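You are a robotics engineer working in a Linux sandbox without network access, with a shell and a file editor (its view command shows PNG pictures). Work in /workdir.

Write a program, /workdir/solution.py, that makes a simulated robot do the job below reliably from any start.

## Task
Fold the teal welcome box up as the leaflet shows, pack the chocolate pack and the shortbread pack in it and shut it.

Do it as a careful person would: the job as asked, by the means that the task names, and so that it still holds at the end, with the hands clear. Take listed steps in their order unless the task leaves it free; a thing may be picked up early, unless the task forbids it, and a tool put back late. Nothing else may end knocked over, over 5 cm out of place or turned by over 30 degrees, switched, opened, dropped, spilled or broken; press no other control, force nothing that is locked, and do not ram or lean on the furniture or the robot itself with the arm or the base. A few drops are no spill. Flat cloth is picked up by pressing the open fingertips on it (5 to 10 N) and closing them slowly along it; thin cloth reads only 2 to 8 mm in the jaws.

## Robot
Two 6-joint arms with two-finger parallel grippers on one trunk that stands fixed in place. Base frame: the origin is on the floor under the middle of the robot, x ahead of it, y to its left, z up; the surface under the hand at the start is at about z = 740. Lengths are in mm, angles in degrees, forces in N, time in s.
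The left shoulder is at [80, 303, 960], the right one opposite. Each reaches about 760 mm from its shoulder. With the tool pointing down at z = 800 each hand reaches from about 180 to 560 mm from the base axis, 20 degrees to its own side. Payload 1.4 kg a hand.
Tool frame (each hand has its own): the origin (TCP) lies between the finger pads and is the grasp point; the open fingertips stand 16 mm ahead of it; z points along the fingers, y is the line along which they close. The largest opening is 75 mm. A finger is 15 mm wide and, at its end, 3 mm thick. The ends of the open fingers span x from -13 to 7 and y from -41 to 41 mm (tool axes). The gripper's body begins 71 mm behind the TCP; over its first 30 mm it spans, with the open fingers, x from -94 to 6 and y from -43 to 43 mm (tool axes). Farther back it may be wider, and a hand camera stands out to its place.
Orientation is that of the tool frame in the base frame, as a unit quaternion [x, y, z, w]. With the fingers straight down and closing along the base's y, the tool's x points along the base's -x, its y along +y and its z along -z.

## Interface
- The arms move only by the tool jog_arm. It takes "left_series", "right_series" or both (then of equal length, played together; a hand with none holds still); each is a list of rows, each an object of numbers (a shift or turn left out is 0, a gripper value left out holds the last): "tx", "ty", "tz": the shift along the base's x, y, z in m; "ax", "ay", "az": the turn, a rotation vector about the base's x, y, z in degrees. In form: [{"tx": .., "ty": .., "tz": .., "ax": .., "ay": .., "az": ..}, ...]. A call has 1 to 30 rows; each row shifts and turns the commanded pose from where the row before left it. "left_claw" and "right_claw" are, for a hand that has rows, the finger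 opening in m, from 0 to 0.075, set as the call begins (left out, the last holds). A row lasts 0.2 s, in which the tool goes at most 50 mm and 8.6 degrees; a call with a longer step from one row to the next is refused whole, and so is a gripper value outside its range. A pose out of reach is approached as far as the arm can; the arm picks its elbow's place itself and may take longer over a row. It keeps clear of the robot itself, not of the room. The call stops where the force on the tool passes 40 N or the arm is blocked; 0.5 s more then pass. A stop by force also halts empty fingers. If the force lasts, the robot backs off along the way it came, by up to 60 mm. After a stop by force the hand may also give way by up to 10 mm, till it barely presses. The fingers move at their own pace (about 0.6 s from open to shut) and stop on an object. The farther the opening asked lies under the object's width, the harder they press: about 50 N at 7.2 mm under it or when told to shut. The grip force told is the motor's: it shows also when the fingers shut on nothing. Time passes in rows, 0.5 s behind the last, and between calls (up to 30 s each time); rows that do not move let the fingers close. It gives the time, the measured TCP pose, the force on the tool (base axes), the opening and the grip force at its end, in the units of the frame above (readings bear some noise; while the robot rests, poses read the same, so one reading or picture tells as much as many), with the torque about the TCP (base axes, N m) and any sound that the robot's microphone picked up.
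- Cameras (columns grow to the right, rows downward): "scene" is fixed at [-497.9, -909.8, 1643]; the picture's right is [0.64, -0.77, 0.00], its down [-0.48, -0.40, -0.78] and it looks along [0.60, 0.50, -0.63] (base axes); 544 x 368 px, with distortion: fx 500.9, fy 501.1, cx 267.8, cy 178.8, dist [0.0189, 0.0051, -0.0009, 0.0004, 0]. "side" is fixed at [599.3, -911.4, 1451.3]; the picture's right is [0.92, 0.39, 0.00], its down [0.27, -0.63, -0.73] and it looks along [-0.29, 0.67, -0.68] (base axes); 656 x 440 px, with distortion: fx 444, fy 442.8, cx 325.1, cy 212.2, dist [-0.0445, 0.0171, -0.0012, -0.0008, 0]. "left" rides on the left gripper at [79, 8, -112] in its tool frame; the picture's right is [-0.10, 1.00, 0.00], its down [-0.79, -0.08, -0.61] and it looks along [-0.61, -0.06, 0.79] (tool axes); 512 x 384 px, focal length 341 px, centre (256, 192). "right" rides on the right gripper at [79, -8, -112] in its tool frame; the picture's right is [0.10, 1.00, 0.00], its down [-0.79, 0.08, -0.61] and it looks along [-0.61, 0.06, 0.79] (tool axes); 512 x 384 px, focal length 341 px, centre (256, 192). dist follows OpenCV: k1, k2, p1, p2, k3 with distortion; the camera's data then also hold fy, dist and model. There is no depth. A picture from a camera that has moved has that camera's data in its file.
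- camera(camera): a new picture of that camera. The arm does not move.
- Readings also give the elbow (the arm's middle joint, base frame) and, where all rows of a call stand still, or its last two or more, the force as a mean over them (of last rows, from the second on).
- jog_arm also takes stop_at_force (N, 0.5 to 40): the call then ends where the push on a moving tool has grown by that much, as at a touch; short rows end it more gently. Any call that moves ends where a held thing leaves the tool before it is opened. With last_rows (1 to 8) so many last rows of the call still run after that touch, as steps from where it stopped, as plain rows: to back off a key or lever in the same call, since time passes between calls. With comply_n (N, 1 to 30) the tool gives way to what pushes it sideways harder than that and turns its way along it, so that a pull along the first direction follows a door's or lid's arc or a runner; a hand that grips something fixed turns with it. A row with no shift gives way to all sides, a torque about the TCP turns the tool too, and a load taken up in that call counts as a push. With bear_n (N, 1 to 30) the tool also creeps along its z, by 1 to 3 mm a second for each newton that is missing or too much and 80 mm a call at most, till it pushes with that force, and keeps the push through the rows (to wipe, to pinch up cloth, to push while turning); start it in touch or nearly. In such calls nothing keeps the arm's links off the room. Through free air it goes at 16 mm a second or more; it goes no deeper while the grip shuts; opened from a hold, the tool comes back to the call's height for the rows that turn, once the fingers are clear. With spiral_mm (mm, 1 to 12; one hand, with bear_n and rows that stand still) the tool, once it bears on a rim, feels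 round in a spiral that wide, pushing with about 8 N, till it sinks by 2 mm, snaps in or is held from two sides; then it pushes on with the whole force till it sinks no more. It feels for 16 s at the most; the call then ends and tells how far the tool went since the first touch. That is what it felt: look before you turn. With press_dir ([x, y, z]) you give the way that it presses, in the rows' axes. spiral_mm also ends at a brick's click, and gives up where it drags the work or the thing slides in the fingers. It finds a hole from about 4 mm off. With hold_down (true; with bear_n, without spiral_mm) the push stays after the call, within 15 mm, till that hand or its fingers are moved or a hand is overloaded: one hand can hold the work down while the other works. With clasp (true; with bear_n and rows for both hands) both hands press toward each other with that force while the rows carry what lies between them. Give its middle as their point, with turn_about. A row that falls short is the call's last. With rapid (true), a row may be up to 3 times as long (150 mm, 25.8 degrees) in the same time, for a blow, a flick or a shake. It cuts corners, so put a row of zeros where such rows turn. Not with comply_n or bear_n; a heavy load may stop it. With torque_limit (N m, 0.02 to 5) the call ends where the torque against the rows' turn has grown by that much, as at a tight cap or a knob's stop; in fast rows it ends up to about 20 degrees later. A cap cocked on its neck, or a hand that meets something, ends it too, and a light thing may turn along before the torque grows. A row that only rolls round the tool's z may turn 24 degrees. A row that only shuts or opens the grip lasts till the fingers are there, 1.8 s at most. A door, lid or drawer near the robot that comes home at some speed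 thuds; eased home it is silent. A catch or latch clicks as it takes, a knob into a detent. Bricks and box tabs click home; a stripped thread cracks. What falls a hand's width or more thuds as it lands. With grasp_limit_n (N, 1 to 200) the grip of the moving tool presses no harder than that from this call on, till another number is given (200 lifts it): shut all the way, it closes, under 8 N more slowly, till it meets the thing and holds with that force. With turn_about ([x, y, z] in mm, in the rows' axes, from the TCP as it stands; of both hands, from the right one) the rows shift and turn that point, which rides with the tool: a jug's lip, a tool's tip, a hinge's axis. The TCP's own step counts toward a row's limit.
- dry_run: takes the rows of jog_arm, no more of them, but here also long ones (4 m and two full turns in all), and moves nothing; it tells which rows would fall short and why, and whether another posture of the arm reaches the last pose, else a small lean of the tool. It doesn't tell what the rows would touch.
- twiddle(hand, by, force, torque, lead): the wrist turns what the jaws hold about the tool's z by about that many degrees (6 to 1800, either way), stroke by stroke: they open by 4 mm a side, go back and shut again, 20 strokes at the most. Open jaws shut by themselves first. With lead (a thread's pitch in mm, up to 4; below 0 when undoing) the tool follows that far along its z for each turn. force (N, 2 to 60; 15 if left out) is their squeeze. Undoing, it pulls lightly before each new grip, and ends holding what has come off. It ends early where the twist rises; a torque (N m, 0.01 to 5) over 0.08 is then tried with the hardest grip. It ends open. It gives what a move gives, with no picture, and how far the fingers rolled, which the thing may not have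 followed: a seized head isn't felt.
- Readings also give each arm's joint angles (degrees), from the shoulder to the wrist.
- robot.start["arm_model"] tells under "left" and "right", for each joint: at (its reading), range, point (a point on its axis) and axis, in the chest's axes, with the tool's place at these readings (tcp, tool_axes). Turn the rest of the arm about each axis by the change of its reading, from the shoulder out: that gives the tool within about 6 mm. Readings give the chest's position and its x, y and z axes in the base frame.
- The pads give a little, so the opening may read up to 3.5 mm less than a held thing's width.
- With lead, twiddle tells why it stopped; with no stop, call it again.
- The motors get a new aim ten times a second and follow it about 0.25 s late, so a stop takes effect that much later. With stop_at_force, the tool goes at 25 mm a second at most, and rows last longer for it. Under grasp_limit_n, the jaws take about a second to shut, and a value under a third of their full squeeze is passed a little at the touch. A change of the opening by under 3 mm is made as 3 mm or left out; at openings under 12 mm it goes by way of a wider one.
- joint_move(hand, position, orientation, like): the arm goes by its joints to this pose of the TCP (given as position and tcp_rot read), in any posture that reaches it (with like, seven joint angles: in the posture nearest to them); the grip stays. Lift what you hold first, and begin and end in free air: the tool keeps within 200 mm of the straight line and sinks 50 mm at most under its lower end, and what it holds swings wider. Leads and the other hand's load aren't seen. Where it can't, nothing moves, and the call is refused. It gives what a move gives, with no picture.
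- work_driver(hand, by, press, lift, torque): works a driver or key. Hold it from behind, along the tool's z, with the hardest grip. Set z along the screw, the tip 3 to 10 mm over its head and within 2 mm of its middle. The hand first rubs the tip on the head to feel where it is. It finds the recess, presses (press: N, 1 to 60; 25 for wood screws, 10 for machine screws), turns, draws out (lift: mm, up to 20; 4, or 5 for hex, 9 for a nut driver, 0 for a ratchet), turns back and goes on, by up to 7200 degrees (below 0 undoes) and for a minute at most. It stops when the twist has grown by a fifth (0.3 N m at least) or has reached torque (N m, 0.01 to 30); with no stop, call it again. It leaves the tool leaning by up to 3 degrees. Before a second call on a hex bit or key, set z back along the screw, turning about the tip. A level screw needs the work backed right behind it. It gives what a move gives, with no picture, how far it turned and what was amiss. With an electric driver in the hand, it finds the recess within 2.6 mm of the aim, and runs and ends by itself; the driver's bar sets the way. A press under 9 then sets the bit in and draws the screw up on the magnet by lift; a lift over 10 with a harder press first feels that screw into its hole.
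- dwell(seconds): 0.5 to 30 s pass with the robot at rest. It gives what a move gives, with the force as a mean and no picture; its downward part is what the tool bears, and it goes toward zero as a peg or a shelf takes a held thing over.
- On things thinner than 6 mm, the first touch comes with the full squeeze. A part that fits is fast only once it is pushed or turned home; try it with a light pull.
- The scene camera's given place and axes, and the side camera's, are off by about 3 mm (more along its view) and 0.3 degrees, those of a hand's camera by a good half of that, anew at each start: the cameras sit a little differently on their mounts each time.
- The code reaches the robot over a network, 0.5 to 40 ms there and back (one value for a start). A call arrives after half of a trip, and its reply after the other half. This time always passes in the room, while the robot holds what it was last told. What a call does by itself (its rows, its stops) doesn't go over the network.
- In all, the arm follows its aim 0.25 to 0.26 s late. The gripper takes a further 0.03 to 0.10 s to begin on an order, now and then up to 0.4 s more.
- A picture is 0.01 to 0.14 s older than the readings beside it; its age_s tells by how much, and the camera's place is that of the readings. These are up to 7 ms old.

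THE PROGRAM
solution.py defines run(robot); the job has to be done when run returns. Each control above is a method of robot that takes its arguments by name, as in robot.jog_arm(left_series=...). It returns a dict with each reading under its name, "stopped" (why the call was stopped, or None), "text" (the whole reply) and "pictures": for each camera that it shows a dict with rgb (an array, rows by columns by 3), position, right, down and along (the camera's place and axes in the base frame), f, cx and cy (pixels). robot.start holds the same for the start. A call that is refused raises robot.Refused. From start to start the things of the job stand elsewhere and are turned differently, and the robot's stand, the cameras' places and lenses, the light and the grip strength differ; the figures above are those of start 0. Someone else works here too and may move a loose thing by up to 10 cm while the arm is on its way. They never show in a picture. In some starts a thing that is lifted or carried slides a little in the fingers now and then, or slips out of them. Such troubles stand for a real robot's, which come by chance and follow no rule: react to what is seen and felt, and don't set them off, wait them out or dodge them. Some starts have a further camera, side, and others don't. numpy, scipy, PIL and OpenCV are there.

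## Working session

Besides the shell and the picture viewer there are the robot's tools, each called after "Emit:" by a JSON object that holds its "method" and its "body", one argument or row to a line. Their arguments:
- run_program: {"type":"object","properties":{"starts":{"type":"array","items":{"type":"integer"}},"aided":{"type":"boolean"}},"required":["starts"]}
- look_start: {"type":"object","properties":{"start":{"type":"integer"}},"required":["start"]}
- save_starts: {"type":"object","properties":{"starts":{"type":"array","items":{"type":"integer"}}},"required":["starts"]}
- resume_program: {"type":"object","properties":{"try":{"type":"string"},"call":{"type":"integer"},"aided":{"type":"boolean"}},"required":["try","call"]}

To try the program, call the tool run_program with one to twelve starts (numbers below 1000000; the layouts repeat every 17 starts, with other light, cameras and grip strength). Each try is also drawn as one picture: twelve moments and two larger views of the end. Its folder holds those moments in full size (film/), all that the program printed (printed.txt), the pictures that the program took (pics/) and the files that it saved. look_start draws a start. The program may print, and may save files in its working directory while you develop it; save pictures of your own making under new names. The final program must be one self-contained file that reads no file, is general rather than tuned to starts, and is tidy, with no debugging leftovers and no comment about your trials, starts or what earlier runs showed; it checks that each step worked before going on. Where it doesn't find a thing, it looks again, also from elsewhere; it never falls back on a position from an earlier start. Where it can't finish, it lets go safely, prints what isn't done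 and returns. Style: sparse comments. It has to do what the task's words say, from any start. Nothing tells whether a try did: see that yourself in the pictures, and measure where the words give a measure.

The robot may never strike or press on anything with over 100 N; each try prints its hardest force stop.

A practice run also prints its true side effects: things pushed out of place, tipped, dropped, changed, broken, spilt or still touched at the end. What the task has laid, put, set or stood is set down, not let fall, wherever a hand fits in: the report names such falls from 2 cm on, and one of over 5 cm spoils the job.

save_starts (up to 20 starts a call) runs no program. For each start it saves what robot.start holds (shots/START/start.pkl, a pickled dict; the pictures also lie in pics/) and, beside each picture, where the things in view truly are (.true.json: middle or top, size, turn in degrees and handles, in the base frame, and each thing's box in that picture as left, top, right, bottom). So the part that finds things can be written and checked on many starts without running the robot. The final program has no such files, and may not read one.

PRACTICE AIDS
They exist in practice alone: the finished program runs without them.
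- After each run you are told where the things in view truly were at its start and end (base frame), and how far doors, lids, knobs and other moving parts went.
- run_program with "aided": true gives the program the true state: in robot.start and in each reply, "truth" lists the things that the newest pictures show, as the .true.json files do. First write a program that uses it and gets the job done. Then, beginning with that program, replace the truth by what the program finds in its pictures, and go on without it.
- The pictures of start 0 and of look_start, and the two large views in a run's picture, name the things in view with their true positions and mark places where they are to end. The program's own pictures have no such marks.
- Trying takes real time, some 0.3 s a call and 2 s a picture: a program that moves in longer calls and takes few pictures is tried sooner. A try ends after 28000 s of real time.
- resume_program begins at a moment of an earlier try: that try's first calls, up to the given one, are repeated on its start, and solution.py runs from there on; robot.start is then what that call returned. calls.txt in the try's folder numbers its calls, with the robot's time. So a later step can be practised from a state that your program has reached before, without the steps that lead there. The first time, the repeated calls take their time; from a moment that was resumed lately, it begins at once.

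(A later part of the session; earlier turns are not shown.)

```bash
cd /workdir/dev && cat > kin.py <<'EOF'
import numpy as np
import cv2
from scipy.spatial.transform import Rotation as Rot

TABLE = 740.0
SIGN = {'left': 1.0, 'right': -1.0}
Q_LO = np.radians([-148, -88, -88, -88, -88, -118])
Q_HI = np.radians([148, 118, 85, 88, 88, 118])
TOOL0 = np.array([[0, 0, 1], [0, 1, 0], [-1, 0, 0.0]])
DOWN = np.diag([-1.0, 1, -1])


def rx(a):
    c, s = np.cos(a), np.sin(a)
    return np.array([[1, 0, 0], [0, c, -s], [0, s, c]])


def ry(a):
    c, s = np.cos(a), np.sin(a)
    return np.array([[c, 0, s], [0, 1, 0], [-s, 0, c]])


def rz(a):
    c, s = np.cos(a), np.sin(a)
    return np.array([[c, -s, 0], [s, c, 0], [0, 0, 1]])


def rot(v):
    return cv2.Rodrigues(np.asarray(v, float))[0]


def rotvec(R):
    return Rot.from_matrix(R).as_rotvec()


def unit(v):
    v = np.asarray(v, float)
    return v / np.linalg.norm(v)


def chain(hand, q):
    """Joint origins, joint axes and the tool pose for six joint angles."""
    p0 = np.array([60.0, 300 * SIGN[hand], 960])
    R0 = rz(q[0])
    p1 = p0 + 20 * R0[:, 0]
    R1 = R0 @ ry(q[1])
    p2 = p1 + 264 * R1[:, 2]
    R2 = R1 @ ry(q[2])
    p3 = p2 + R2 @ [245, 0, 60]
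    R3 = R2 @ ry(q[3])
    p4 = p3 + 74 * R3[:, 0]
    R4 = R3 @ rz(q[4])
    R5 = R4 @ rx(q[5])
    axes = np.array([R0[:, 2], R0[:, 1], R0[:, 1], R0[:, 1], R3[:, 2], R4[:, 0]])
    return np.array([p0, p1, p2, p3, p4, p4]), axes, p4 + R5 @ [166.3, 0, -44], R5 @ TOOL0


def fk(hand, q):
    return chain(hand, q)[2:]


def ik(hand, p, R):
    """Joint angles for a tool pose, and the least distance to a joint limit in radians."""
    w = p - 44 * R[:, 0] - 166.3 * R[:, 2] - [60, 300 * SIGN[hand], 960]
    q0 = np.arctan2(w[1], w[0])
    B = rz(q0).T
    w, M = B @ w, B @ R @ TOOL0.T
    q4 = np.arcsin(np.clip(M[1, 0], -1, 1))
    pitch = np.arctan2(-M[2, 0], M[0, 0])
    if pitch < -np.pi / 2:
        pitch += 2 * np.pi
    N = (ry(pitch) @ rz(q4)).T @ M
    q5 = np.arctan2(N[2, 1], N[1, 1])
    x, z = w[0] - 20 - 74 * np.cos(pitch), w[2] + 74 * np.sin(pitch)
    a, b, d = 264.0, np.hypot(245, 60), np.hypot(x, z)
    bend = np.arccos(np.clip((d * d - a * a - b * b) / (2 * a * b), -1, 1))
    q1 = np.arctan2(x, z) - np.arctan2(b * np.sin(bend), a + b * np.cos(bend))
    q2 = bend - np.arctan2(245, 60)
    q = np.array([q0, q1, q2, pitch - q1 - q2, q4, q5])
    margin = min((q - Q_LO).min(), (Q_HI - q).min(), (a + b - 4 - d) / 100)
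    return q, margin


def read_pose(reply, hand):
    return (np.array(reply[hand + '_position'], float),
            Rot.from_quat(reply[hand + '_tcp_rot']).as_matrix())


def read_joints(reply, hand):
    j = np.radians(reply[hand + '_joint angles'])
    s = SIGN[hand]
    return np.array([-s * j[0], j[1], j[3] - np.pi / 2, j[4], s * (j[5] - np.pi / 2), -s * j[6]])
EOF
cat > e2.py <<'EOF'
import pickle
def run(robot):
    r=robot.start
    cmd={h:read_pose(r,h) for h in SIGN}
    log=[('start',None,None,r)]
    def go(h,p1,R1,step=35,astep=7,pad=1,claw=None):
        p0,R0=cmd[h]
        d=np.array(p1,float)-p0; rv=np.degrees(rotvec(R1@R0.T))
        n=int(max(1,np.ceil(np.linalg.norm(d)/step),np.ceil(np.linalg.norm(rv)/astep)))
        rows=[dict(tx=d[0]/n/1e3,ty=d[1]/n/1e3,tz=d[2]/n/1e3,ax=rv[0]/n,ay=rv[1]/n,az=rv[2]/n) for _ in range(n)]+[{'tx':0.}]*pad
        k={h+'_series':rows}
        if claw is not None: k[h+'_claw']=claw
        r=robot.jog_arm(**k); r.pop('truth',None)
        cmd[h]=(np.array(p1,float),R1)
        if r['stopped']: print(r['stopped'])
        log.append(('go',h,cmd[h],r))
    def cam(c):
        r=robot.camera(camera=c); log.append(('cam',c,None,r))
    rng=np.random.default_rng(1)
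    b=[t for t in r['truth'] if t['name']=='teal welcome box'][0]
    c=np.array(b['centre'])
    go('right',[280,-420,980],DOWN)
    for h in ('left','right'):
        s=SIGN[h]
        for w in (75,60,45,30,15,0):
            go(h,[330,s*300,950] ,DOWN,pad=4,claw=w/1e3); cam(h)
        go(h,[330,s*300,950] ,DOWN,pad=4,claw=.075)
        n=0
        while n<30:
            R=rz(rng.uniform(-2.2,2.2)-s*.8)
            R=rot([*rng.uniform(-.6,.6,2),0])@R@DOWN
            p=np.array([rng.uniform(240,480),rng.uniform(-200,150),rng.uniform(810,930)])
            q,m=ik(h,p,R)
            if m<.15 or abs(q[5])>1.7: continue
            cp=p+R@[79,0,-112]; v=R@unit([-.3,0,.95]); hit=cp+v*(740-cp[2])/v[2]
            if cp[2]<860 or abs(hit[0]-c[0])>100 or not -260<hit[1]-c[1]<130: continue
            p0,R0=cmd[h]; rv=rotvec(R@R0.T)
            if np.linalg.norm(rv)>1.6 or min(ik(h,p0+(p-p0)*t,rot(rv*t)@R0)[1] for t in np.linspace(0,1,12))<.05: continue
            go(h,p,R,pad=2); cam(h); n+=1
        go(h,[330,s*100,900],rz(-s*.6)@DOWN)
        q=ik(h,*cmd[h])[0]
        for sg in (1,-1,1):
            for k in range(12):
                q=q+sg*np.radians(.4)
                go(h,*fk(h,q))
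        go(h,[280,s*420,980],DOWN)
    pickle.dump(log,open('log.pkl','wb'))
EOF
cat kin.py e2.py > ../solution.py; python3 -c "
from kin import *
import pickle
L=pickle.load(open('/workdir/runs/002_start3/log.pkl','rb'))
for r in L[:30:7]:
  for h in SIGN:
    if h+'_position' in r: print(np.degrees(ik(h,*read_pose(r,h))[0]-read_joints(r,h)).round(2))
"
```

```text
[ 0.03  0.07 -0.    0.01 -0.02 -0.02]
[ 0.02  0.    0.01 -0.01  0.01  0.05]
[ 0.08  0.08 -0.02  0.02 -0.02  0.03]
[ 0.01  0.02 -0.01 -0.   -0.07  0.04]
[ 0.06  0.09 -0.03  0.02 -0.02  0.01]
[-0.02 -0.   -0.05  0.09 -0.05  0.05]
```

Emit:
{"method": "run_program", "body": {
  "starts": [10],
  "aided": true
}}

```text
start 10: the program ran to its end; ended at 255 s after 223 calls; force stops 0; side effects: none; picture: runs/003_start10/film.png
truly, at the start (base frame, mm): teal welcome box middle [354.0, -43.0, 741.0], turned 177.0 degrees; chocolate pack middle [479.0, 314.0, 749.0], turned 81.0 degrees; teal welcome box inside top [354.0, -45.0, 743.0], turned 177.0 degrees; shortbread pack middle [265.0, 203.0, 750.0], turned 0.0 degrees; teal welcome box right side middle [238.0, -37.0, 741.0], turned to 0.0 degrees (shut 90.0, open 0.0); teal welcome box inner wall middle [363.0, 118.0, 741.0], turned to 0.0 degrees (shut 90.0, open 0.0); teal welcome box right front ear middle [244.0, 70.0, 741.0], turned to -0.0 degrees (shut 90.0, open 0.0); teal welcome box wall top middle [362.0, 91.0, 741.0], turned to -0.0 degrees (shut 90.0, open 0.0); teal welcome box right back ear middle [232.0, -142.0, 741.0], turned to 0.0 degrees (shut 90.0, open 0.0); teal welcome box front wall middle [360.0, 63.0, 741.0], turned to -0.0 degrees (shut 90.0, open 0.0); teal welcome box back wall middle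 [348.0, -150.0, 741.0], turned to -0.0 degrees (shut 90.0, open 0.0); teal welcome box left side middle [470.0, -50.0, 741.0], turned to 0.0 degrees (shut 90.0, open 0.0); teal welcome box right lid wing middle [237.0, -248.0, 741.0], turned to 0.0 degrees (shut 90.0, open 0.0); teal welcome box left front ear middle [476.0, 57.0, 741.0], turned to -0.0 degrees (shut 90.0, open 0.0); teal welcome box left back ear middle [464.0, -155.0, 741.0], turned to 0.0 degrees (shut 90.0, open 0.0); teal welcome box lid middle [342.0, -250.0, 741.0], turned to 0.0 degrees (shut 90.0, open 0.0)
truly, at the end (base frame, mm): teal welcome box middle [354.0, -43.0, 741.0], turned 177.0 degrees; chocolate pack middle [479.0, 314.0, 749.0], turned 81.0 degrees; teal welcome box inside top [354.0, -45.0, 743.0], turned 177.0 degrees; shortbread pack middle [265.0, 203.0, 750.0], turned 0.0 degrees; teal welcome box lid flap middle [337.0, -347.0, 741.0], turned to 0.0 degrees (shut 90.0, open 0.0); teal welcome box lid middle [342.0, -250.0, 741.0], turned to 0.0 degrees (shut 90.0, open 0.0); teal welcome box right lid wing middle [237.0, -248.0, 741.0], turned to 0.0 degrees (shut 90.0, open 0.0); teal welcome box left lid wing middle [448.0, -259.0, 741.0], turned to 0.0 degrees (shut 90.0, open 0.0); teal welcome box inner wall middle [363.0, 118.0, 741.0], turned to 0.0 degrees (shut 90.0, open 0.0); teal welcome box back wall middle [348.0, -150.0, 741.0], turned to -0.0 degrees (shut 90.0, open 0.0); teal welcome box right back ear middle [232.0, -142.0, 741.0], turned to 0.0 degrees (shut 90.0, open 0.0); teal welcome box wall top middle [362.0, 91.0, 741.0], turned to -0.0 degrees (shut 90.0, open 0.0); teal welcome box right front ear middle [244.0, 70.0, 741.0], turned to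 -0.0 degrees (shut 90.0, open 0.0); teal welcome box left back ear middle [464.0, -155.0, 741.0], turned to 0.0 degrees (shut 90.0, open 0.0); teal welcome box front wall middle [360.0, 63.0, 741.0], turned to -0.0 degrees (shut 90.0, open 0.0)
truly, parts that move: teal welcome box right side turns from 90 (shut) to 0 (open) degrees: 0 at the start, 0 to 0 on the way, 0 at the end; teal welcome box inner wall turns from 90 (shut) to 0 (open) degrees: 0 at the start, 0 to 0 on the way, 0 at the end; teal welcome box right front ear turns from 90 (shut) to 0 (open) degrees: -0 at the start, -0 to -0 on the way, -0 at the end; teal welcome box wall top turns from 90 (shut) to 0 (open) degrees: -0 at the start, -0 to -0 on the way, -0 at the end; teal welcome box right back ear turns from 90 (shut) to 0 (open) degrees: 0 at the start, 0 to 0 on the way, 0 at the end; teal welcome box front wall turns from 90 (shut) to 0 (open) degrees: -0 at the start, -0 to -0 on the way, -0 at the end; teal welcome box back wall turns from 90 (shut) to 0 (open) degrees: -0 at the start, -0 to -0 on the way, -0 at the end; teal welcome box left side turns from 90 (shut) to 0 (open) degrees: 0 at the start, 0 to 0 on the way, 0 at the end
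```

```bash
cd /workdir/dev && cat > a1.py <<'EOF'
from kin import *
import pickle
np.set_printoptions(precision=2,suppress=True,linewidth=170)
L=pickle.load(open('/workdir/runs/003_start10/log.pkl','rb'))
for h in SIGN:
    G=[(ik(h,*c)[0],ik(h,*read_pose(r,h))[0],r) for k,hh,c,r in L if k=='go' and hh==h]
    qc=np.degrees([g[0] for g in G]);qm=np.degrees([g[1] for g in G])
    i0=7+(h=='right')
    e=(qm-qc)[i0:i0+30]; s=np.sign(np.diff(qc,axis=0))[i0-1:i0+29]
    for j in range(6):
        print(h,j,'up',np.sort(e[s[:,j]>0,j])[::2],'\n     dn',np.sort(e[s[:,j]<0,j])[::2])
    if h=='left':
      for k in range(i0+30,len(G)-1,2): print((qm-qc)[k],G[k][2][h+'_wrist_force'])
ims=[r['pictures'][c]['rgb'] for k,c,_,r in L if k=='cam']
W=np.vstack([np.hstack([ims[36],ims[38],ims[41]]),np.hstack([ims[0],ims[3],ims[5]])])
cv2.imwrite('/tmp/a.png',np.clip(255*(W[...,::-1]/255.)**.55,0,255).astype(np.uint8))
EOF
python3 a1.py
```

```text
left 0 up [-0.6  -0.57 -0.52 -0.44 -0.4  -0.25 -0.05] 
     dn [0.01 0.15 0.22 0.29 0.41 0.48 0.48 0.57 0.64]
left 1 up [-2.61 -1.98 -1.92 -1.8  -1.69 -1.63 -1.38] 
     dn [-1.89 -0.86  0.96  1.02  1.4   1.59  1.7   1.77  2.12]
left 2 up [-1.37 -0.87 -0.55 -0.44 -0.27 -0.1   0.15  0.71  1.65] 
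     dn [-0.13  1.32  1.57  1.73  1.88  2.09  3.54]
left 3 up [-2.18 -1.39 -1.29 -1.1  -1.06 -1.02 -0.72  0.24] 
     dn [-1.05  0.43  0.67  0.87  0.93  1.26  1.32  1.68]
left 4 up [-1.46 -1.37 -1.35 -1.23 -1.17 -1.15 -1.11 -1.09 -1.05] 
     dn [0.95 1.04 1.13 1.19 1.27 1.35 1.45]
left 5 up [-1.01 -0.93 -0.85 -0.78 -0.72 -0.67 -0.61 -0.56] 
     dn [0.29 0.53 0.62 0.65 0.71 0.85 0.92]
[-0.25  1.29  0.02 -1.08  1.38  0.9 ] [6.5, -5.1, -0.8]
[-0.58  0.51 -0.19 -1.2   0.5   0.05] [4.0, -4.9, 0.1]
[-0.38 -0.18  0.11 -1.07 -0.38 -0.68] [1.7, -1.4, 0.6]
[-0.54 -1.08  0.22 -1.37 -1.06 -0.61] [-0.1, -1.5, 1.3]
[-0.58 -1.82 -0.13 -1.41 -1.11 -0.82] [-1.2, -1.5, 3.0]
[-0.53 -1.66  0.11 -1.54 -1.14 -0.7 ] [-0.9, 0.0, 2.9]
[-0.31 -1.66  0.23 -1.63 -1.36 -0.52] [-2.8, 0.2, 2.2]
[ 0.13 -0.49  0.84 -0.56 -0.37  0.03] [-0.7, 1.0, -0.3]
[0.61 0.17 1.58 0.2  0.33 0.74] [-2.4, 2.3, -3.3]
[0.59 1.06 1.66 0.79 1.24 0.95] [0.9, 1.1, -3.1]
[0.55 1.36 1.56 0.84 1.34 0.86] [3.2, -0.3, -3.7]
[0.76 1.39 1.64 0.81 1.08 0.76] [2.2, -0.3, -3.3]
[0.73 1.45 1.68 0.68 0.92 0.91] [1.7, -0.2, -3.4]
[ 0.15  0.56  1.03 -0.08  0.09  0.19] [1.0, -1.7, -1.8]
[-0.48 -0.21  0.29 -0.83 -0.63 -0.56] [3.4, -2.3, -0.1]
[-0.29 -1.08  0.19 -1.44 -1.38 -0.49] [1.1, -2.3, 2.0]
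[-0.51 -1.83  0.19 -1.53 -1.27 -0.63] [-0.9, -0.8, 2.9]
[-0.39 -1.6   0.14 -1.53 -1.14 -0.56] [-0.6, -1.7, 1.3]
[-0.28 -1.74  0.36 -1.45 -0.94 -0.55] [-2.0, -0.3, 2.0]
right 0 up [-8.   -6.11 -5.21 -0.76 -0.45 -0.29 -0.1 ] 
     dn [-8.26 -5.56 -4.41 -4.23 -2.34  0.05  0.29  0.4   0.53]
right 1 up [-8.89 -3.68 -1.46 -1.26 -1.14  1.37] 
     dn [-2.33 -1.81 -0.86  0.18  0.32  0.92  1.17  1.52  1.66]
right 2 up [-8.65 -5.18 -3.81 -2.61 -0.94 -0.7  -0.34] 
     dn [-10.13  -5.34  -0.88  -0.05   0.6    0.94   1.74   2.76]
right 3 up [-5.17 -1.6  -0.84 -0.67  0.16  1.22  6.23] 
     dn [0.76 1.04 1.32 1.4  1.52 4.15 7.85 9.41]
right 4 up [-6.1  -3.9  -1.1  -0.96 -0.79  0.99  1.89  2.83] 
     dn [-4.24 -0.23  1.32  1.45  1.47  2.21  3.07  5.71]
right 5 up [-4.84 -3.09 -2.55 -1.75 -1.26 -1.04 -0.92 -0.6 ] 
     dn [-2.76 -2.35  0.79  0.85  1.05  1.11  3.89]
```

View /tmp/a.png

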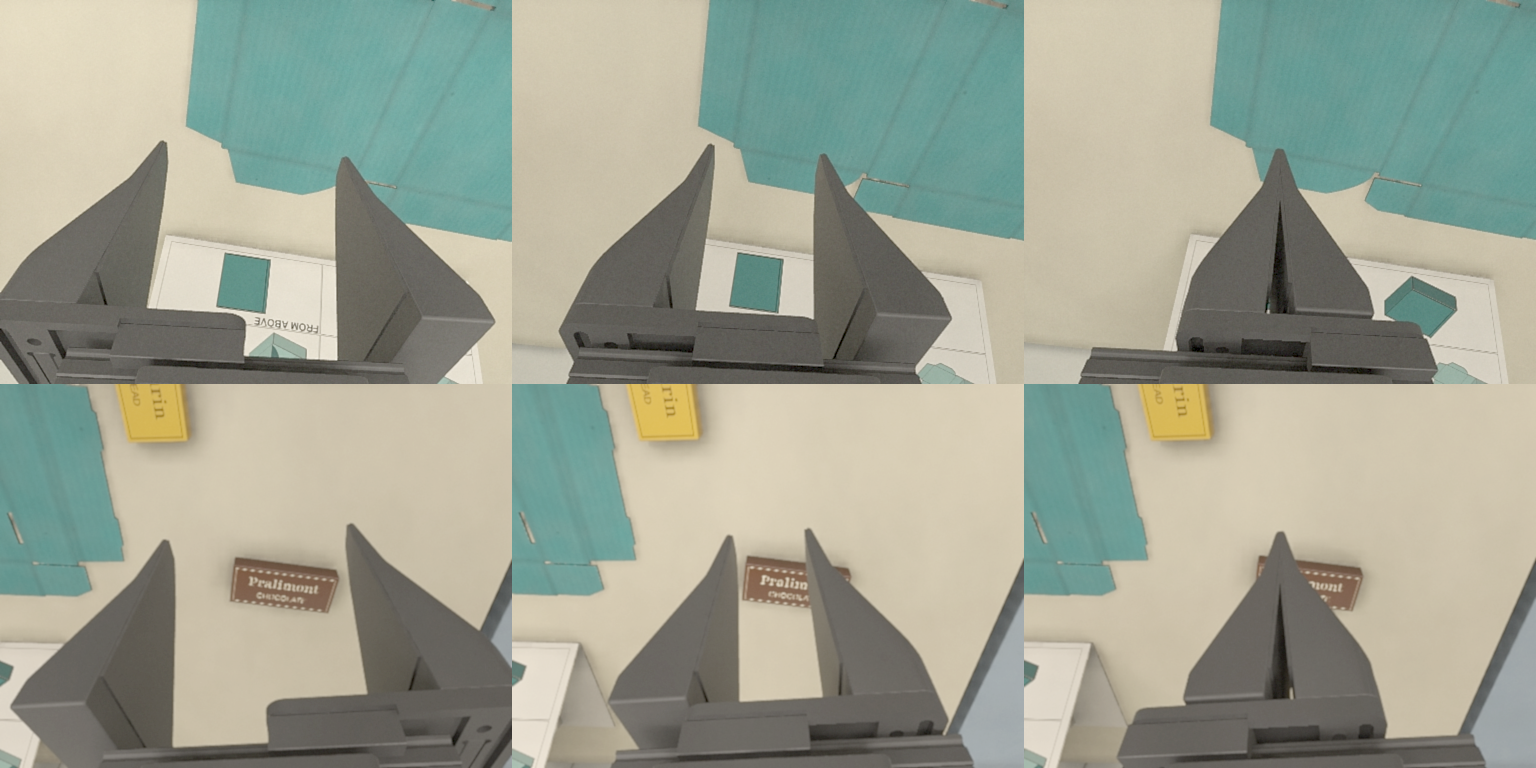

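```bash
cd /workdir/dev && cat > a1.py <<'EOF'
from kin import *
import pickle
np.set_printoptions(precision=1,suppress=True,linewidth=170)
L=pickle.load(open('/workdir/runs/003_start10/log.pkl','rb'))
h='right'
G=[(c,r) for k,hh,c,r in L if k=='go' and hh==h]
t0=0
for i,(c,r) in enumerate(G[8:40]):
    p,R=read_pose(r,h)
    extra=[l for l in r['text'].split('\n') if not l.startswith(('time','left_','right_','chest','right joints'))]
    if extra or 8<i<20: print(i,round(r['time']-t0,1),np.degrees(ik(h,*c)[0]),p-c[0],np.degrees(rotvec(R@c[1].T)),extra)
    t0=r['time']
# stiffness from wrench
h='left'
X=[];Y=[]
for k,hh,c,r in L:
    if k=='go' and hh==h:
        q=ik(h,*read_pose(r,h))[0]; pts,ax,p,R=chain(h,q)
        tau=np.array([a@(np.cross((p-o)/1e3,r[h+'_wrist_force'])+r[h+'_torque']) for o,a in zip(pts,ax)])
        X.append(q-ik(h,*c)[0]);Y.append(tau)
X=np.array(X);Y=np.array(Y)
for j in range(6):
    k,b=np.polyfit(X[:,j],Y[:,j],1); print(j,round(k,1),round(b,2),np.std(Y[:,j]-k*X[:,j]-b).round(3))
EOF
python3 a1.py
```

```text
9 3.2 [ 36.7  32.7  17.   44.3 -19.6 -19.6] [-6.2  1.2 -7.4] [-0.2  2.7  1.1] []
10 2.5 [ 63.9   0.6  46.4  16.1 -11.1 -39.5] [ 4.3 -5.5 -2.8] [-1.6  0.2 -1.9] []
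11 2.4 [ 58.5  25.8  12.3  58.8  -7.5 -65.2] [-2.9  1.2  1.7] [ 1.  -0.8 -0.5] []
12 3.1 [ 49.6   0.6  47.2  22.1 -13.3 -13.2] [-4.2  1.6 -3.5] [-0.9  1.7  1.6] []
13 2.2 [ 46.3  25.1   6.8  62.  -31.1 -35.8] [-5.4  3.1 -0.9] [ 2.5 -0.4 -0.4] []
14 1.7 [ 70.9  16.7  38.2  14.7 -16.3 -52. ] [ 20.  -28.6  12.1] [-5.9 -0.4 -8.9] ["right hand out of reach, approached as far as the arm can: row 6 (row 6: the arm would meet the robot's body; short by 5.0 mm and 1.0 degrees)"]
15 2.4 [ 63.9  11.   34.3  35.2 -24.4 -95.4] [ 16.3 -13.    9.1] [ 0.1 -4.1 -6. ] []
16 2.2 [ 59.5   4.7  52.   11.6 -11.4 -67.3] [ 19.5 -25.3  13.2] [-6.2 -0.8 -5.8] []
17 1.7 [ 37.9  14.5  20.3  49.2  11.7 -76. ] [ 19.1 -25.   17.9] [-6.  -1.7 -5.5] []
18 1.6 [ 59.9   8.   50.   33.4 -18.  -62.3] [ 20.6 -18.9  14.8] [-3.7  2.2 -5.4] ["right hand out of reach, approached as far as the arm can: row 5 (row 5: the arm would meet the robot's body; short by 10.0 mm and 3.0 degrees)"]
19 2.9 [ 47.8  62.1 -44.   79.2 -24.9  -4.5] [ 22.  -16.6  23.1] [ 2.1  1.2 -3.3] ['right hand out of reach, approached as far as the arm can: row 10 (row 10: joint 4 at its end (1 is at the shoulder); short by 7.0 mm and 2.0 degrees)']
0 43.1 -0.05 0.484
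1 -4.8 0.12 0.799
2 93.6 -0.97 1.15
3 -38.8 -0.27 1.257
4 6.7 -0.04 0.225
5 6.5 -0.03 0.194
```

```bash
cd /workdir/dev && cat > box0.py <<'EOF'
from kin import *
HALF=1.35
def mirror(p): return [(-x,y) for x,y in p][::-1]
def sym(p): return p+mirror(p)
OUT=sym([(35,-188.7),(66,-188.7),(67,-185.5),(86,-185.5),(88.5,-137.4),(88.5,-132),(92,-132),(92,-79.3),(95,-79.3),(95,-139),(129,-139),(138.7,-118),(138.7,-79.3),(140.7,-79.3),(140.7,79.3),(138.7,79.3),(138.7,114),(129,135),(95,135),(95,79.3),(91,79.3),(91,131.5),(88,131.5),(88,137.5),(100,141),(110,152),(120,168),(128,182),(128,262),(88,277),(88,285),(82,285),(71,324.5)][:])
OUT=OUT+[(-34,-185.5),(34,-185.5)]
SLOT=[[(32.5,-77.5),(32.5,-73.5),(68.5,-73.5),(68.5,-77.5)]]; SLOT.append(mirror(SLOT[0]))
def samples(polys,step=4,minlen=12):
    P=[];N=[];E=[];k=0
    for poly in polys:
        poly=np.array(poly,float)
        for a,b in zip(poly,np.roll(poly,-1,0)):
            L=np.linalg.norm(b-a);k+=1
            if L<minlen: continue
            d=(b-a)/L
            for t in np.arange(3,L-2.9,step): P.append(a+d*t);N.append([d[1],-d[0]]);E.append(k-1)
    return np.array(P),np.array(N),np.array(E)
SP,SN,SE=samples([OUT]+SLOT)
narrow=((np.abs(SP[:,0])<96)&(np.abs(SP[:,0])>90)&(np.abs(SP[:,1])<136))|((np.abs(SP[:,0])<70)&(np.abs(SP[:,1]+75)<4))
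def tealness(rgb):
    f=cv2.GaussianBlur(rgb.astype(np.float32),(0,0),.7)
    return (f[...,1]-f[...,0])/(f[...,1]+f[...,0]+6),f
def bil(im,uv): 
    s=uv.shape[:-1]; uv=uv.reshape(1,-1,2).astype(np.float32)-.5
    if uv.shape[1]>30000: uv=uv.reshape(s+(2,))
    return cv2.remap(im,uv[...,0],uv[...,1],cv2.INTER_LINEAR,borderMode=cv2.BORDER_REPLICATE).reshape(s)
def pj(C,R,P,f=340.6):
    d=(P-C)@R; return np.stack([256+f*d[:,0]/d[:,2],192+f*d[:,1]/d[:,2]],1),d[:,2]
def pnp(rgb,C,R,gm):
    t,f=tealness(rgb); teal=((t>.14)&~gm); red=np.log(f[...,0]+8)
    sgn=np.where(gm,0,np.where(teal,1,-1)).astype(np.float32)
    # coarse: region overlap under camera turns
    m=np.zeros((384+160,512+160),np.float32); best=(-1e9,)
    for a in np.radians([-6,-3,0,3,6]):
        R1=R@rz(a); g=np.mgrid[-80:592:4,-80:464:4].T+2.
        ray=np.concatenate([(g-[256,192])/340.6,np.ones(g.shape[:2]+(1,))],-1)@R1.T
        hit=C[:2]+ray[...,:2]*(-C[2]/np.minimum(ray[...,2:],-.01))
        im=np.zeros((600,400),np.uint8); cv2.fillPoly(im,[np.int32(np.array(OUT)+[200,220])],1)
        m=cv2.remap(im,np.float32(hit[...,0]+200),np.float32(hit[...,1]+220),0).astype(np.float32)
        sc=cv2.matchTemplate(m,cv2.resize(sgn,(128,96),interpolation=cv2.INTER_AREA),cv2.TM_CCORR)
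        sc-=.02*((np.mgrid[:sc.shape[0],:sc.shape[1]]-20)**2).sum(0)
        _,v,_,l=cv2.minMaxLoc(sc)
        if v>best[0]: best=(v,R1@ry((l[0]-20)*4/340.6)@rx(-(l[1]-20)*4/340.6))
    C0,R0=C.copy(),R.copy(); R=best[1]
    for S in (20,14,9,6,4,3,3):
        N3=np.c_[SN,0*SN[:,0]]; P=np.c_[SP,0*SP[:,0]]
        P[:,2]=np.where(((C-P)*N3).sum(1)>0,-HALF,HALF)
        T3=np.cross([0,0,1],N3)
        uv,z=pj(C,R,P); tt=pj(C,R,P+T3)[0]-uv; n=np.c_[tt[:,1],-tt[:,0]]; n/=np.linalg.norm(n,axis=1)[:,None]
        n*=np.sign(((pj(C,R,P+N3)[0]-uv)*n).sum(1))[:,None]
        ok=(z>30)&(uv>4).all(1)&(uv<[508,380]).all(1)&~narrow
        s=np.arange(-S-3,S+3.1,.5); pts=uv[:,None]+n[:,None]*s[None,:,None]
        r=bil(red,pts); tv=bil(t,pts); g=bil(gm.astype(np.float32),pts)
        d=r[:,7:-5]-r[:,5:-7]; valid=(tv[:,:-12]>.15)&(tv[:,12:]<.1)&(g[:,:-12]+g[:,12:]==0)
        sc=np.where(valid,d,0); k=sc.argmax(1); i=np.arange(len(k)); ok&=(sc[i,k]>.1)&(k>0)&(k<sc.shape[1]-1)
        lin=np.exp(r); dl=lin[:,7:-5]-lin[:,5:-7]
        w=np.maximum(dl,0)**2*(np.abs(np.arange(dl.shape[1])[None]-k[:,None])<=4)
        off=(w*s[6:-6]).sum(1)/(w.sum(1)+1e-9)
        tgt=uv+n*off[:,None]
        if ok.sum()<12: return None
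        for it in range(3):
            def res(x): return ((pj(C+x[:3],rot(x[3:])@R,P[ok])[0]-tgt[ok])*n[ok]).sum(1)
            r0=res(np.zeros(6)); J=np.stack([(res(np.eye(6)[j]*h)-r0)/h for j,h in enumerate([.1]*3+[1e-3]*3)],1)
            w=1/(1+(r0/(S/4))**2)
            pr=np.diag([1/15**2]*3+[1/.1**2]*3); x0=np.r_[C-C0,rotvec(R@R0.T)]
            H=J.T@(J*w[:,None])+pr; x=-np.linalg.solve(H,J.T@(w*r0)+pr@x0)
            C=C+x[:3];R=rot(x[3:])@R
    return dict(C=C,R=R,H=H,n=ok.sum(),rms=np.median(np.abs(r0)),uv=uv[ok],r=r0*z[ok]/340.6,e=SE[ok],P=P[ok],tgt=tgt[ok],nn=n[ok])
EOF
cat > a2.py <<'EOF'
from box0 import *
import pickle
np.set_printoptions(precision=1,suppress=True,linewidth=170)
L=pickle.load(open('/workdir/runs/003_start10/log.pkl','rb'))
b=np.array([354,-43.3,741.35]);Rb=rz(np.radians(177))
out=[];vis=[]
for h in SIGN:
    idx=[i for i,(k,c,_,r) in enumerate(L) if k=='cam' and c==h][6:]
    ims=np.array([L[i][3]['pictures'][h]['rgb'] for i in idx]).astype(np.float32)
    gm=cv2.dilate(((ims.max(0)[...,0]<75)&(np.abs(ims[...,1]-ims[...,0]).max(0)<22)).astype(np.uint8),np.ones((7,7),np.uint8))>0
    for i in idx:
        c=L[i][3]['pictures'][h]; r=L[i-1][3]
        C=Rb.T@(c['position']-b); R=Rb.T@Rot.from_matrix(np.c_[c['right'],c['down'],c['along']]).as_matrix()
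        f=pnp(c['rgb'],C,R,gm)
        if f is None: print('fail'); continue
        f.update(h=h,q=ik(h,*read_pose(r,h))[0],C0=C,R0=R,qc=ik(h,*L[i-1][2])[0]); out.append(f)
        if len(out)%4==0: print(h,np.degrees(f['q']),Rb@(f['C']-C),np.degrees(Rb@rotvec(f['R']@R.T)),f['n'],round(f['rms'],2),np.sqrt(np.diag(np.linalg.inv(f['H'])))[:3])
        im=c['rgb'].copy()
        for u in f['uv']: cv2.circle(im,tuple(np.int32(u)),1,(255,0,0),-1)
        vis.append(im)
pickle.dump(out,open('/tmp/pnp.pkl','wb'))
cv2.imwrite('/tmp/a.png',np.vstack([np.hstack(vis[0:12:4]),np.hstack(vis[30:42:4])])[...,::-1])
e=np.concatenate([f['e'] for f in out if f['rms']<.4]);r=np.concatenate([f['r'] for f in out if f['rms']<.4])
print([(OUT[k],round(float(-np.median(r[e==k])),2)) for k in np.unique(e)])
EOF
python3 a2.py
```

```text
left [-62.8  42.6  -4.2  29.3  18.6  82.9] [ 10.   18.6 -12.6] [3.4 3.4 3.3] 82 0.09 [1.7 0.7 0.7]
left [-52.5  48.4 -34.7  69.3   2.1  77.8] [ 5.7 22.4 -5. ] [4.3 3.6 4.3] 147 0.06 [1.  0.8 0.5]
left [-49.1  32.4  -0.6  57.6  -6.3  86.6] [ 3.7 25.5 -6.2] [4.4 4.3 4.3] 102 0.08 [1.9 2.5 3.7]
left [-51.   27.9   1.9  52.    8.1  86.5] [ 5.9 24.5 -7.6] [3.6 3.5 4.2] 134 0.07 [0.9 1.  0.5]
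left [-59.3  29.   21.9   5.7  -0.1   2.9] [ 2.  16.4 -3.2] [4.1 5.1 3. ] 159 0.07 [0.4 0.6 0.4]
left [-31.7  53.1 -29.3  67.8 -28.4 -27.3] [ 8.1 -1.3  4.9] [3.7 5.2 3.3] 91 0.06 [3.  2.3 6.6]
left [-42.4   1.1  37.6  26.5 -13.9  84.3] [  1.5  22.7 -16.6] [2.8 6.5 3.8] 222 0.1 [0.6 0.3 0.4]
right [ 47.8  47.  -10.4  64.8   2.8 -12.3] [ 3.5 -5.   1. ] [-1.8 -1.9  2.7] 52 0.07 [ 6.6 11.5  5. ]
right [ 32.2  35.1 -18.2  77.1  15.6 -96.2] [5.2 4.5 3.5] [-2.9 -1.   3. ] 159 0.13 [1.8 2.1 0.7]
right [ 37.   34.2  16.7  45.  -18.2 -20.6] [1.2 1.1 2.7] [-3.3 -1.1  2.9] 38 0.09 [6.1 1.4 3.1]
right [ 46.7  23.4   8.6  60.4 -29.6 -35. ] [0.9 2.7 6.3] [-3.  -1.4  2.6] 115 0.07 [5.7 1.  1.3]
right [ 35.6  15.6  14.9  55.3   5.6 -73.4] [6.4 1.8 5.9] [-3.1 -0.9  2.6] 167 0.1 [1.1 0.7 0.4]
right [ 56.4  45.7 -12.1  68.3 -33.9  33.8] [3.7 0.1 1.3] [-3.5 -1.2  2.3] 94 0.07 [4.7 6.9 2.4]
right [ 51.8  31.9   1.6  44.5 -24.8  48.2] [-1.7 -4.1 -3.4] [-3.9 -1.2  2.2] 117 0.06 [1.1 3.8 1.4]
right [28.  18.8 20.4 53.2 -2.5 53.8] [-2.8 -3.7 -4.7] [-3.3 -0.4  2.9] 101 0.06 [2.  1.5 0.7]
[((35, -188.7), -0.12), ((67, -185.5), 0.01), ((86, -185.5), 0.1), ((95, -139), -0.0), ((129, -139), 0.12), ((138.7, -118), 0.04), ((140.7, -79.3), -0.01), ((138.7, 79.3), -0.01), ((138.7, 114), 0.04), ((129, 135), -0.05), ((88, 137.5), -0.13), ((100, 141), -0.24), ((110, 152), 0.37), ((120, 168), 0.01), ((128, 182), -0.02), ((128, 262), -0.03), ((82, 285), -0.14), ((71, 324.5), 0.07), ((-71, 324.5), -0.13), ((-88, 277), -0.01), ((-128, 262), 0.01), ((-128, 182), 0.02), ((-120, 168), 0.42), ((-110, 152), -0.15), ((-100, 141), -0.26), ((-95, 135), -0.01), ((-129, 135), 0.06), ((-138.7, 114), -0.01), ((-140.7, 79.3), -0.02), ((-138.7, -79.3), 0.04), ((-138.7, -118), 0.14), ((-129, -139), 0.0), ((-95, -139), -0.29),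 ((-88.5, -137.4), 0.04), ((-86, -185.5), -0.05), ((-66, -188.7), -0.15), ((-34, -185.5), 0.01)]
```

View /tmp/a.png

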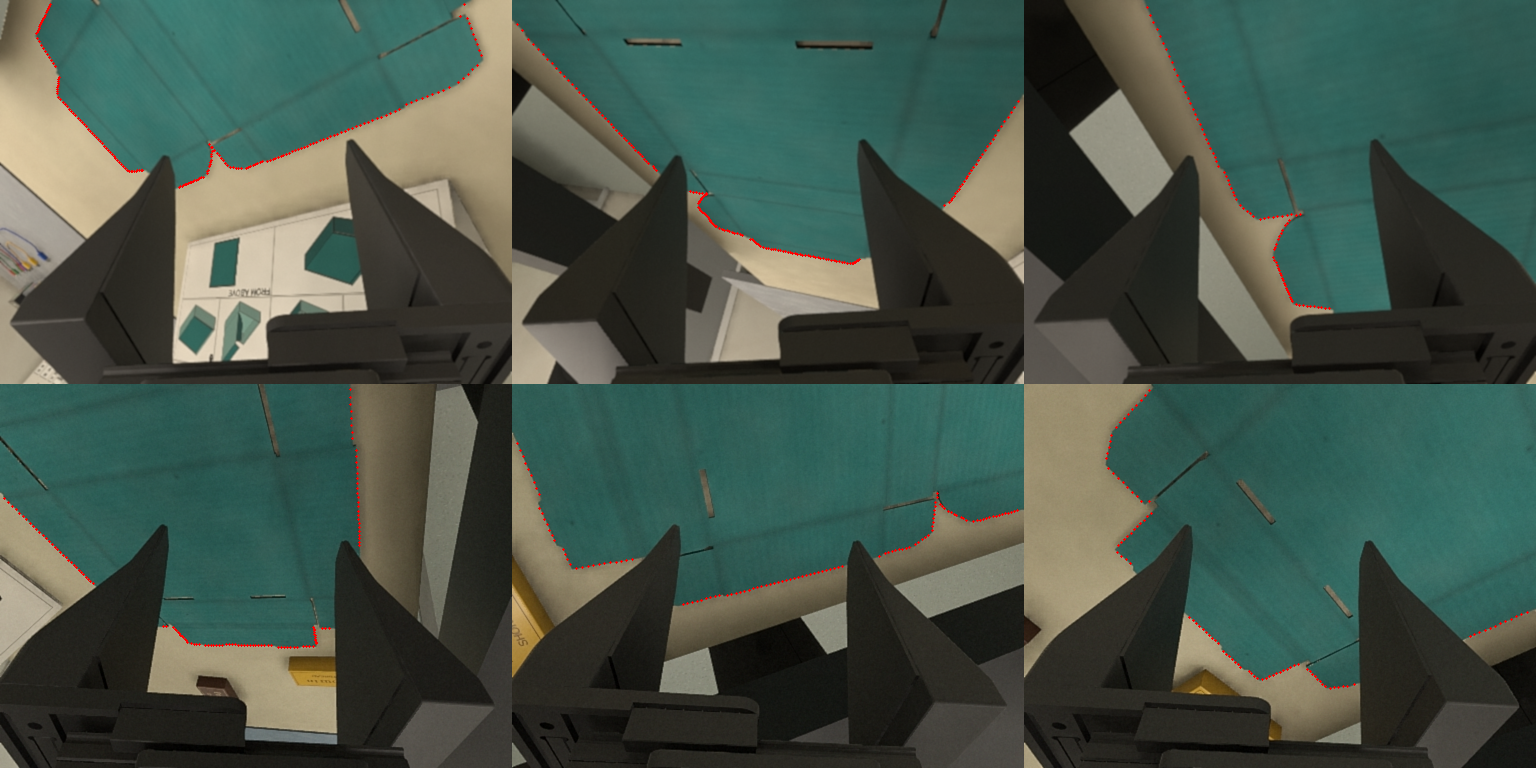

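```bash
cd /workdir/dev && cat > a3.py <<'EOF'
from box0 import *
import pickle
from scipy.optimize import least_squares
np.set_printoptions(precision=2,suppress=True,linewidth=170)
F=[f for f in pickle.load(open('/tmp/pnp.pkl','rb')) if f['rms']<.2 and f['n']>70]
b=np.array([354,-43.3,741.35]);Rb=rz(np.radians(177))
def grav(h,q):
    o,ax,p,R=chain(h,q)
    coms=[(o[1]+o[2])/2,(o[2]+o[3])/2,(o[3]+o[4])/2,o[4]+R[:,2]*20,o[4]+R[:,2]*75]; ms=[1.47,.98,.47,.4,.7]
    return np.array([sum(ax[j]@np.cross((c-o[j])/1e3,[0,0,-9.81*m]) for c,m in list(zip(coms,ms))[max(j-1,0):]) for j in range(6)])
for h in SIGN:
    G=[f for f in F if f['h']==h]
    f=G[0];p,R=fk(h,f['q']); mc=R.T@(Rb@f['C0']+b-p); mR=R.T@Rb@f['R0']; print(h,len(G),mc,(mR.T*100))
    for f in G: f['g']=grav(h,f['q']); f['s']=np.tanh((f['qc']-f['q'])/.003); f['U']=np.linalg.cholesky(np.linalg.inv(np.linalg.inv(f['H']*25)+np.diag([.3**2]*3+[.001**2]*3))).T
    for name,use in [('off',[1,0,0,0,0]),('off+mount',[1,0,0,0,1]),('+sag',[1,1,0,0,1]),('+sag+dir',[1,1,1,0,1]),('+sag+gsign',[1,1,0,1,1]),('all',[1,1,1,1,1])]:
        def errs(x):
            E=[]
            for f in G:
                q=f['q']+np.radians(x[:6]+use[1]*x[6:12]*f['g']+use[2]*x[12:18]*f['s']+use[3]*x[18:24]*np.tanh(f['g']/.05))
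                p,R=fk(h,q); C=p+R@(mc+use[4]*x[24:27]); Rc=R@rot(use[4]*np.radians(x[27:30]))@mR
                Rb2=Rb@rz(np.radians(x[32])); b2=b+[x[30],x[31],0]
                E.append(np.r_[Rb2.T@(C-b2)-f['C'],rotvec(Rb2.T@Rc@f['R'].T)])
            return np.array(E)
        sig=np.r_[[4]*6,[1]*6,[1]*12,[2]*3,[.3]*3,.3,.3,.3]
        def res(x): return np.r_[np.concatenate([f['U']@e for f,e in zip(G,errs(x))]),x/sig]
        s=least_squares(res,np.zeros(33),loss='soft_l1'); E=errs(s.x); x=s.x
        print(name,round(s.cost),'med abs',np.median(np.abs(E),0)*[1,1,1,57,57,57])
        if name in('+sag','all'): print('   ',x[:6],x[6:12],'\n   ',x[12:18],x[18:24],x[24:])
EOF
python3 a3.py
```

```text
left 27 [  79.07    7.63 -112.8 ] [[ -9.71  99.53  -0.06]
 [-78.71  -7.71 -61.2 ]
 [-60.92  -5.9   79.09]]
off 490 med abs [0.7  2.33 1.21 0.24 0.18 0.17]
off+mount 416 med abs [0.74 1.38 1.06 0.18 0.19 0.19]
+sag 375 med abs [0.9  1.15 1.16 0.18 0.15 0.21]
    [ 1.95  0.1  -0.    5.21 -0.38 -4.14] [ 0.   -0.01  0.02  0.75  0.75 -0.  ] 
    [-0.  0.  0. -0. -0. -0.] [-0. -0. -0.  0. -0.  0.] [-0.2  -1.08  6.26  0.15  0.09  0.03 -7.51  1.79  2.17]
+sag+dir 250 med abs [0.64 1.03 0.77 0.23 0.09 0.06]
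+sag+gsign 368 med abs [0.94 1.22 0.97 0.17 0.16 0.22]
all 244 med abs [0.67 0.99 0.73 0.18 0.11 0.06]
    [ 1.91  0.04 -0.65  5.08 -0.28 -4.16] [-0.    0.01  0.18  0.3  -1.31  0.  ] 
    [-0.19 -0.12 -0.01 -0.03 -0.26 -0.09] [-0.    0.   -0.04  0.09  0.24  0.  ] [-0.28 -0.8   4.7   0.16 -0.01  0.02 -7.54  1.81  2.14]
right 25 [  78.43   -7.7  -111.52] [[  9.57  99.54   0.04]
 [-78.74   7.59 -61.17]
 [-60.89   5.83  79.11]]
off 338 med abs [1.   0.93 0.86 0.23 0.19 0.21]
off+mount 272 med abs [0.82 0.73 0.75 0.24 0.17 0.18]
+sag 213 med abs [0.64 1.02 0.61 0.13 0.13 0.17]
    [ 1.04 -0.36  0.99  1.43 -3.09 -1.82] [-0.    0.03 -0.19  0.88  1.    0.  ] 
    [ 0.  0. -0.  0.  0. -0.] [-0.  0.  0.  0.  0.  0.] [ 2.04  0.5   2.21 -0.09 -0.17 -0.04 -6.57 -1.7   0.16]
+sag+dir 195 med abs [0.56 0.76 0.65 0.17 0.09 0.15]
+sag+gsign 210 med abs [0.59 0.96 0.59 0.16 0.12 0.18]
all 194 med abs [0.63 0.78 0.53 0.16 0.09 0.15]
    [ 1.13 -0.14  0.88  1.44 -3.12 -1.71] [-0.    0.01 -0.2   0.56  0.77 -0.  ] 
    [-0.1  -0.01  0.03 -0.01 -0.07 -0.11] [ 0.   -0.01  0.05  0.08  0.05 -0.  ] [ 2.16  0.43  2.   -0.08 -0.2  -0.03 -6.5  -1.37  0.14]
```

```bash
cd /workdir/dev && cat > a4.py <<'EOF'
exec(open('a3.py').read().split('for h in SIGN')[0])
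def fk2(h,q,k):
    R0=rot(np.radians([k[3],k[4],0]))@rz(q[0]); p=np.array([60,300*SIGN[h],960])+k[:3]+20*R0[:,0]
    R1=R0@ry(q[1]); p=p+(264+k[5])*R1[:,2]+k[9]*R1[:,1]; R2=R1@ry(q[2]); p=p+R2@[245+k[6],0,60]; R3=R2@ry(q[3]); p=p+(74+k[7])*R3[:,0]
    R5=R3@rz(q[4])@rx(q[5]); return p+R5@[166.3+k[8],0,-44],R5@TOOL0
for h in SIGN:
    G=[f for f in F if f['h']==h]
    f=G[0];p,R=fk(h,f['q']); mc=R.T@(Rb@f['C0']+b-p); mR=R.T@Rb@f['R0']
    for f in G: f['g']=grav(h,f['q']); f['s']=np.tanh((f['qc']-f['q'])/.003); f['U']=np.linalg.cholesky(np.linalg.inv(np.linalg.inv(f['H']*25)+np.diag([.3**2]*3+[.001**2]*3))).T
    base=dict(off=[4]*6,sag=[0]*6,dir=[0]*6,gs=[0]*6,mount=[1.5]*3+[.2]*3,box=[.3]*3,base=[0]*5,link=[0]*5,gain=[0]*6,sin=[0]*12)
    for name,ch in [('sag',dict(sag=[1]*6)),('sag dir',dict(sag=[1]*6,dir=[1]*6)),('+box',dict(sag=[1]*6,dir=[1]*6,box=[9]*3)),('+base',dict(sag=[1]*6,dir=[1]*6,base=[9,9,9,1,1])),('+link',dict(sag=[1]*6,dir=[1]*6,link=[9]*5)),('+gain',dict(sag=[1]*6,dir=[1]*6,gain=[2]*6)),('+sin',dict(sag=[1]*6,dir=[1]*6,sin=[1]*12)),('all',dict(sag=[1]*6,dir=[1]*6,gs=[.5]*6,gain=[2]*6,link=[5]*5,base=[5,5,5,1,1]))]:
        S={**base,**ch}; sig=np.concatenate(list(S.values())); act=sig>0
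        def unpack(y):
            x=np.zeros(len(sig)); x[act]=y*sig[act]; return dict(zip(S,np.split(x,np.cumsum([len(v) for v in S.values()]))))
        def errs(y):
            X=unpack(y);E=[]
            for f in G:
                q=f['q']+np.radians(X['off']+X['sag']*f['g']+X['dir']*f['s']+X['gs']*np.tanh(f['g']/.05)+X['gain']*f['q']+X['sin'][:6]*np.sin(f['q'])+X['sin'][6:]*np.cos(f['q']))
                p,R=fk2(h,q,np.r_[X['base'],X['link']]); C=p+R@(mc+X['mount'][:3]); Rc=R@rot(np.radians(X['mount'][3:]))@mR
                Rb2=Rb@rz(np.radians(X['box'][2])); b2=b+[*X['box'][:2],0]
                E.append(np.r_[Rb2.T@(C-b2)-f['C'],rotvec(Rb2.T@Rc@f['R'].T)])
            return np.array(E)
        def res(y): return np.r_[np.concatenate([f['U']@e for f,e in zip(G,errs(y))]),y]
        s=least_squares(res,np.zeros(act.sum()),loss='soft_l1',f_scale=3); E=errs(s.x); X=unpack(s.x)
        print(h,name,round(s.cost),'med abs',np.median(np.abs(E),0)*[1,1,1,57,57,57], X[name[1:]] if name[1:] in X else '')
        if name=='all': print({k:v.round(2).tolist() for k,v in X.items() if v.any()})
EOF
python3 a4.py
```

```text
left sag 757 med abs [0.85 1.1  1.07 0.18 0.15 0.21] 
left sag dir 480 med abs [0.67 0.92 0.85 0.2  0.12 0.07] 
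left +box 381 med abs [0.64 1.09 0.8  0.23 0.1  0.06] [-6.32  4.57  2.49]
left +base 276 med abs [0.67 0.97 0.5  0.15 0.1  0.09] [21.46  6.53 -8.36 -0.63 -0.79]
left +link 378 med abs [0.74 0.6  0.55 0.2  0.09 0.07] [1.68 4.73 2.12 5.42 0.19]
left +gain 426 med abs [0.74 0.76 0.57 0.24 0.13 0.09] [ 0.12 -0.65  0.69  1.03  0.39  0.04]
left +sin 412 med abs [0.76 0.73 0.52 0.19 0.13 0.07] [ 0.03  0.44  0.74  0.3   0.22  0.05  0.11  0.78 -0.28 -1.07  1.54  0.05]
left all 225 med abs [0.75 0.53 0.39 0.15 0.08 0.08] 
{'off': [0.07, -1.53, 0.97, 5.19, -0.38, -4.41], 'sag': [0.0, 0.24, -0.14, 1.05, 1.09, -0.0], 'dir': [-0.21, -0.11, -0.01, -0.07, -0.25, -0.08], 'gs': [-0.0, -0.02, 0.02, 0.06, 0.09, -0.0], 'mount': [-0.52, -0.71, 0.3, 0.16, -0.03, 0.02], 'box': [-0.04, -0.02, 0.38], 'base': [19.68, 5.49, -5.68, -0.71, -0.75], 'link': [0.43, 0.39, 1.75, 3.37, 1.27], 'gain': [0.16, -0.89, 0.36, 0.68, 0.55, -0.0]}
right sag 401 med abs [0.56 1.13 0.6  0.14 0.14 0.2 ] 
right sag dir 366 med abs [0.55 0.78 0.62 0.17 0.08 0.15] 
right +box 295 med abs [0.69 0.88 0.57 0.17 0.09 0.15] [-5.08 -4.96 -0.39]
right +base 263 med abs [0.67 0.8  0.64 0.09 0.1  0.12] [ 6.92  2.55 -2.96  0.17 -0.47]
right +link 339 med abs [0.66 0.69 0.61 0.15 0.07 0.15] [-1.42  2.58 -2.87  2.97 -0.71]
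right +gain 357 med abs [0.52 0.72 0.55 0.19 0.09 0.15] [-0.22  1.28  0.1   0.16 -0.43 -0.02]
right +sin 348 med abs [0.61 0.69 0.54 0.18 0.09 0.14] [ 0.3   0.37  0.14  0.58 -0.56 -0.06  0.57 -0.77 -0.04  0.17 -0.65  0.15]
right all 248 med abs [0.66 0.8  0.68 0.09 0.1  0.14] 
{'off': [1.17, 0.53, 0.8, 2.04, -2.91, -1.61], 'sag': [-0.0, -0.06, -0.09, 0.24, -0.19, -0.0], 'dir': [-0.11, -0.02, -0.0, -0.04, -0.01, -0.09], 'gs': [-0.0, 0.01, 0.01, 0.07, 0.09, 0.0], 'mount': [2.25, 0.5, 0.15, -0.05, -0.22, -0.03], 'box': [-0.02, -0.01, -0.03], 'base': [4.54, 2.47, -1.64, 0.25, -0.57], 'link': [0.62, 2.03, -1.28, 1.67, -1.91], 'gain': [-0.12, 0.42, -0.41, -0.59, -0.78, -0.0]}
```

```bash
cd /workdir/dev && cat > e3.py <<'EOF'
import pickle
def run(robot):
    log=[]
    def jm(h,p,R):
        q,m=ik(h,np.array(p,float),R)
        r=robot.joint_move(hand=h,position=list(map(float,p)),orientation=Rot.from_matrix(R).as_quat().tolist())
        pm,Rm=read_pose(r,h)
        print(h,r['time'],round(m,2),np.degrees(ik(h,pm,Rm)[0]-q).round(1))
        r=robot.jog_arm(**{h+'_series':[{'tx':0.}]*2})
        pm,Rm=read_pose(r,h)
        print('     ',np.degrees(ik(h,pm,Rm)[0]-q).round(1))
        log.append(('go',h,None,r))
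    def cam(c): log.append(('cam',c,None,robot.camera(camera=c)))
    jm('right',[400,-90,900],DOWN)
    jm('left',[400,60,935],rz(-np.pi/2)@ry(-np.pi/2+.1)@DOWN)
    cam('left')
    jm('right',[440,-130,900],rz(np.pi/2)@DOWN); cam('left')
    robot.jog_arm(right_series=[{'tx':0.}]*4,right_claw=0.); cam('left')
    jm('right',[400,-90,900],DOWN); cam('left')
    jm('right',[440,-70,900],rz(-np.pi/3)@DOWN); cam('left')
    jm('right',[400,-150,860],DOWN); cam('left')
    pickle.dump(log,open('log.pkl','wb'))
EOF
cat kin.py e3.py > ../solution.py
```

```text
(no output)
```

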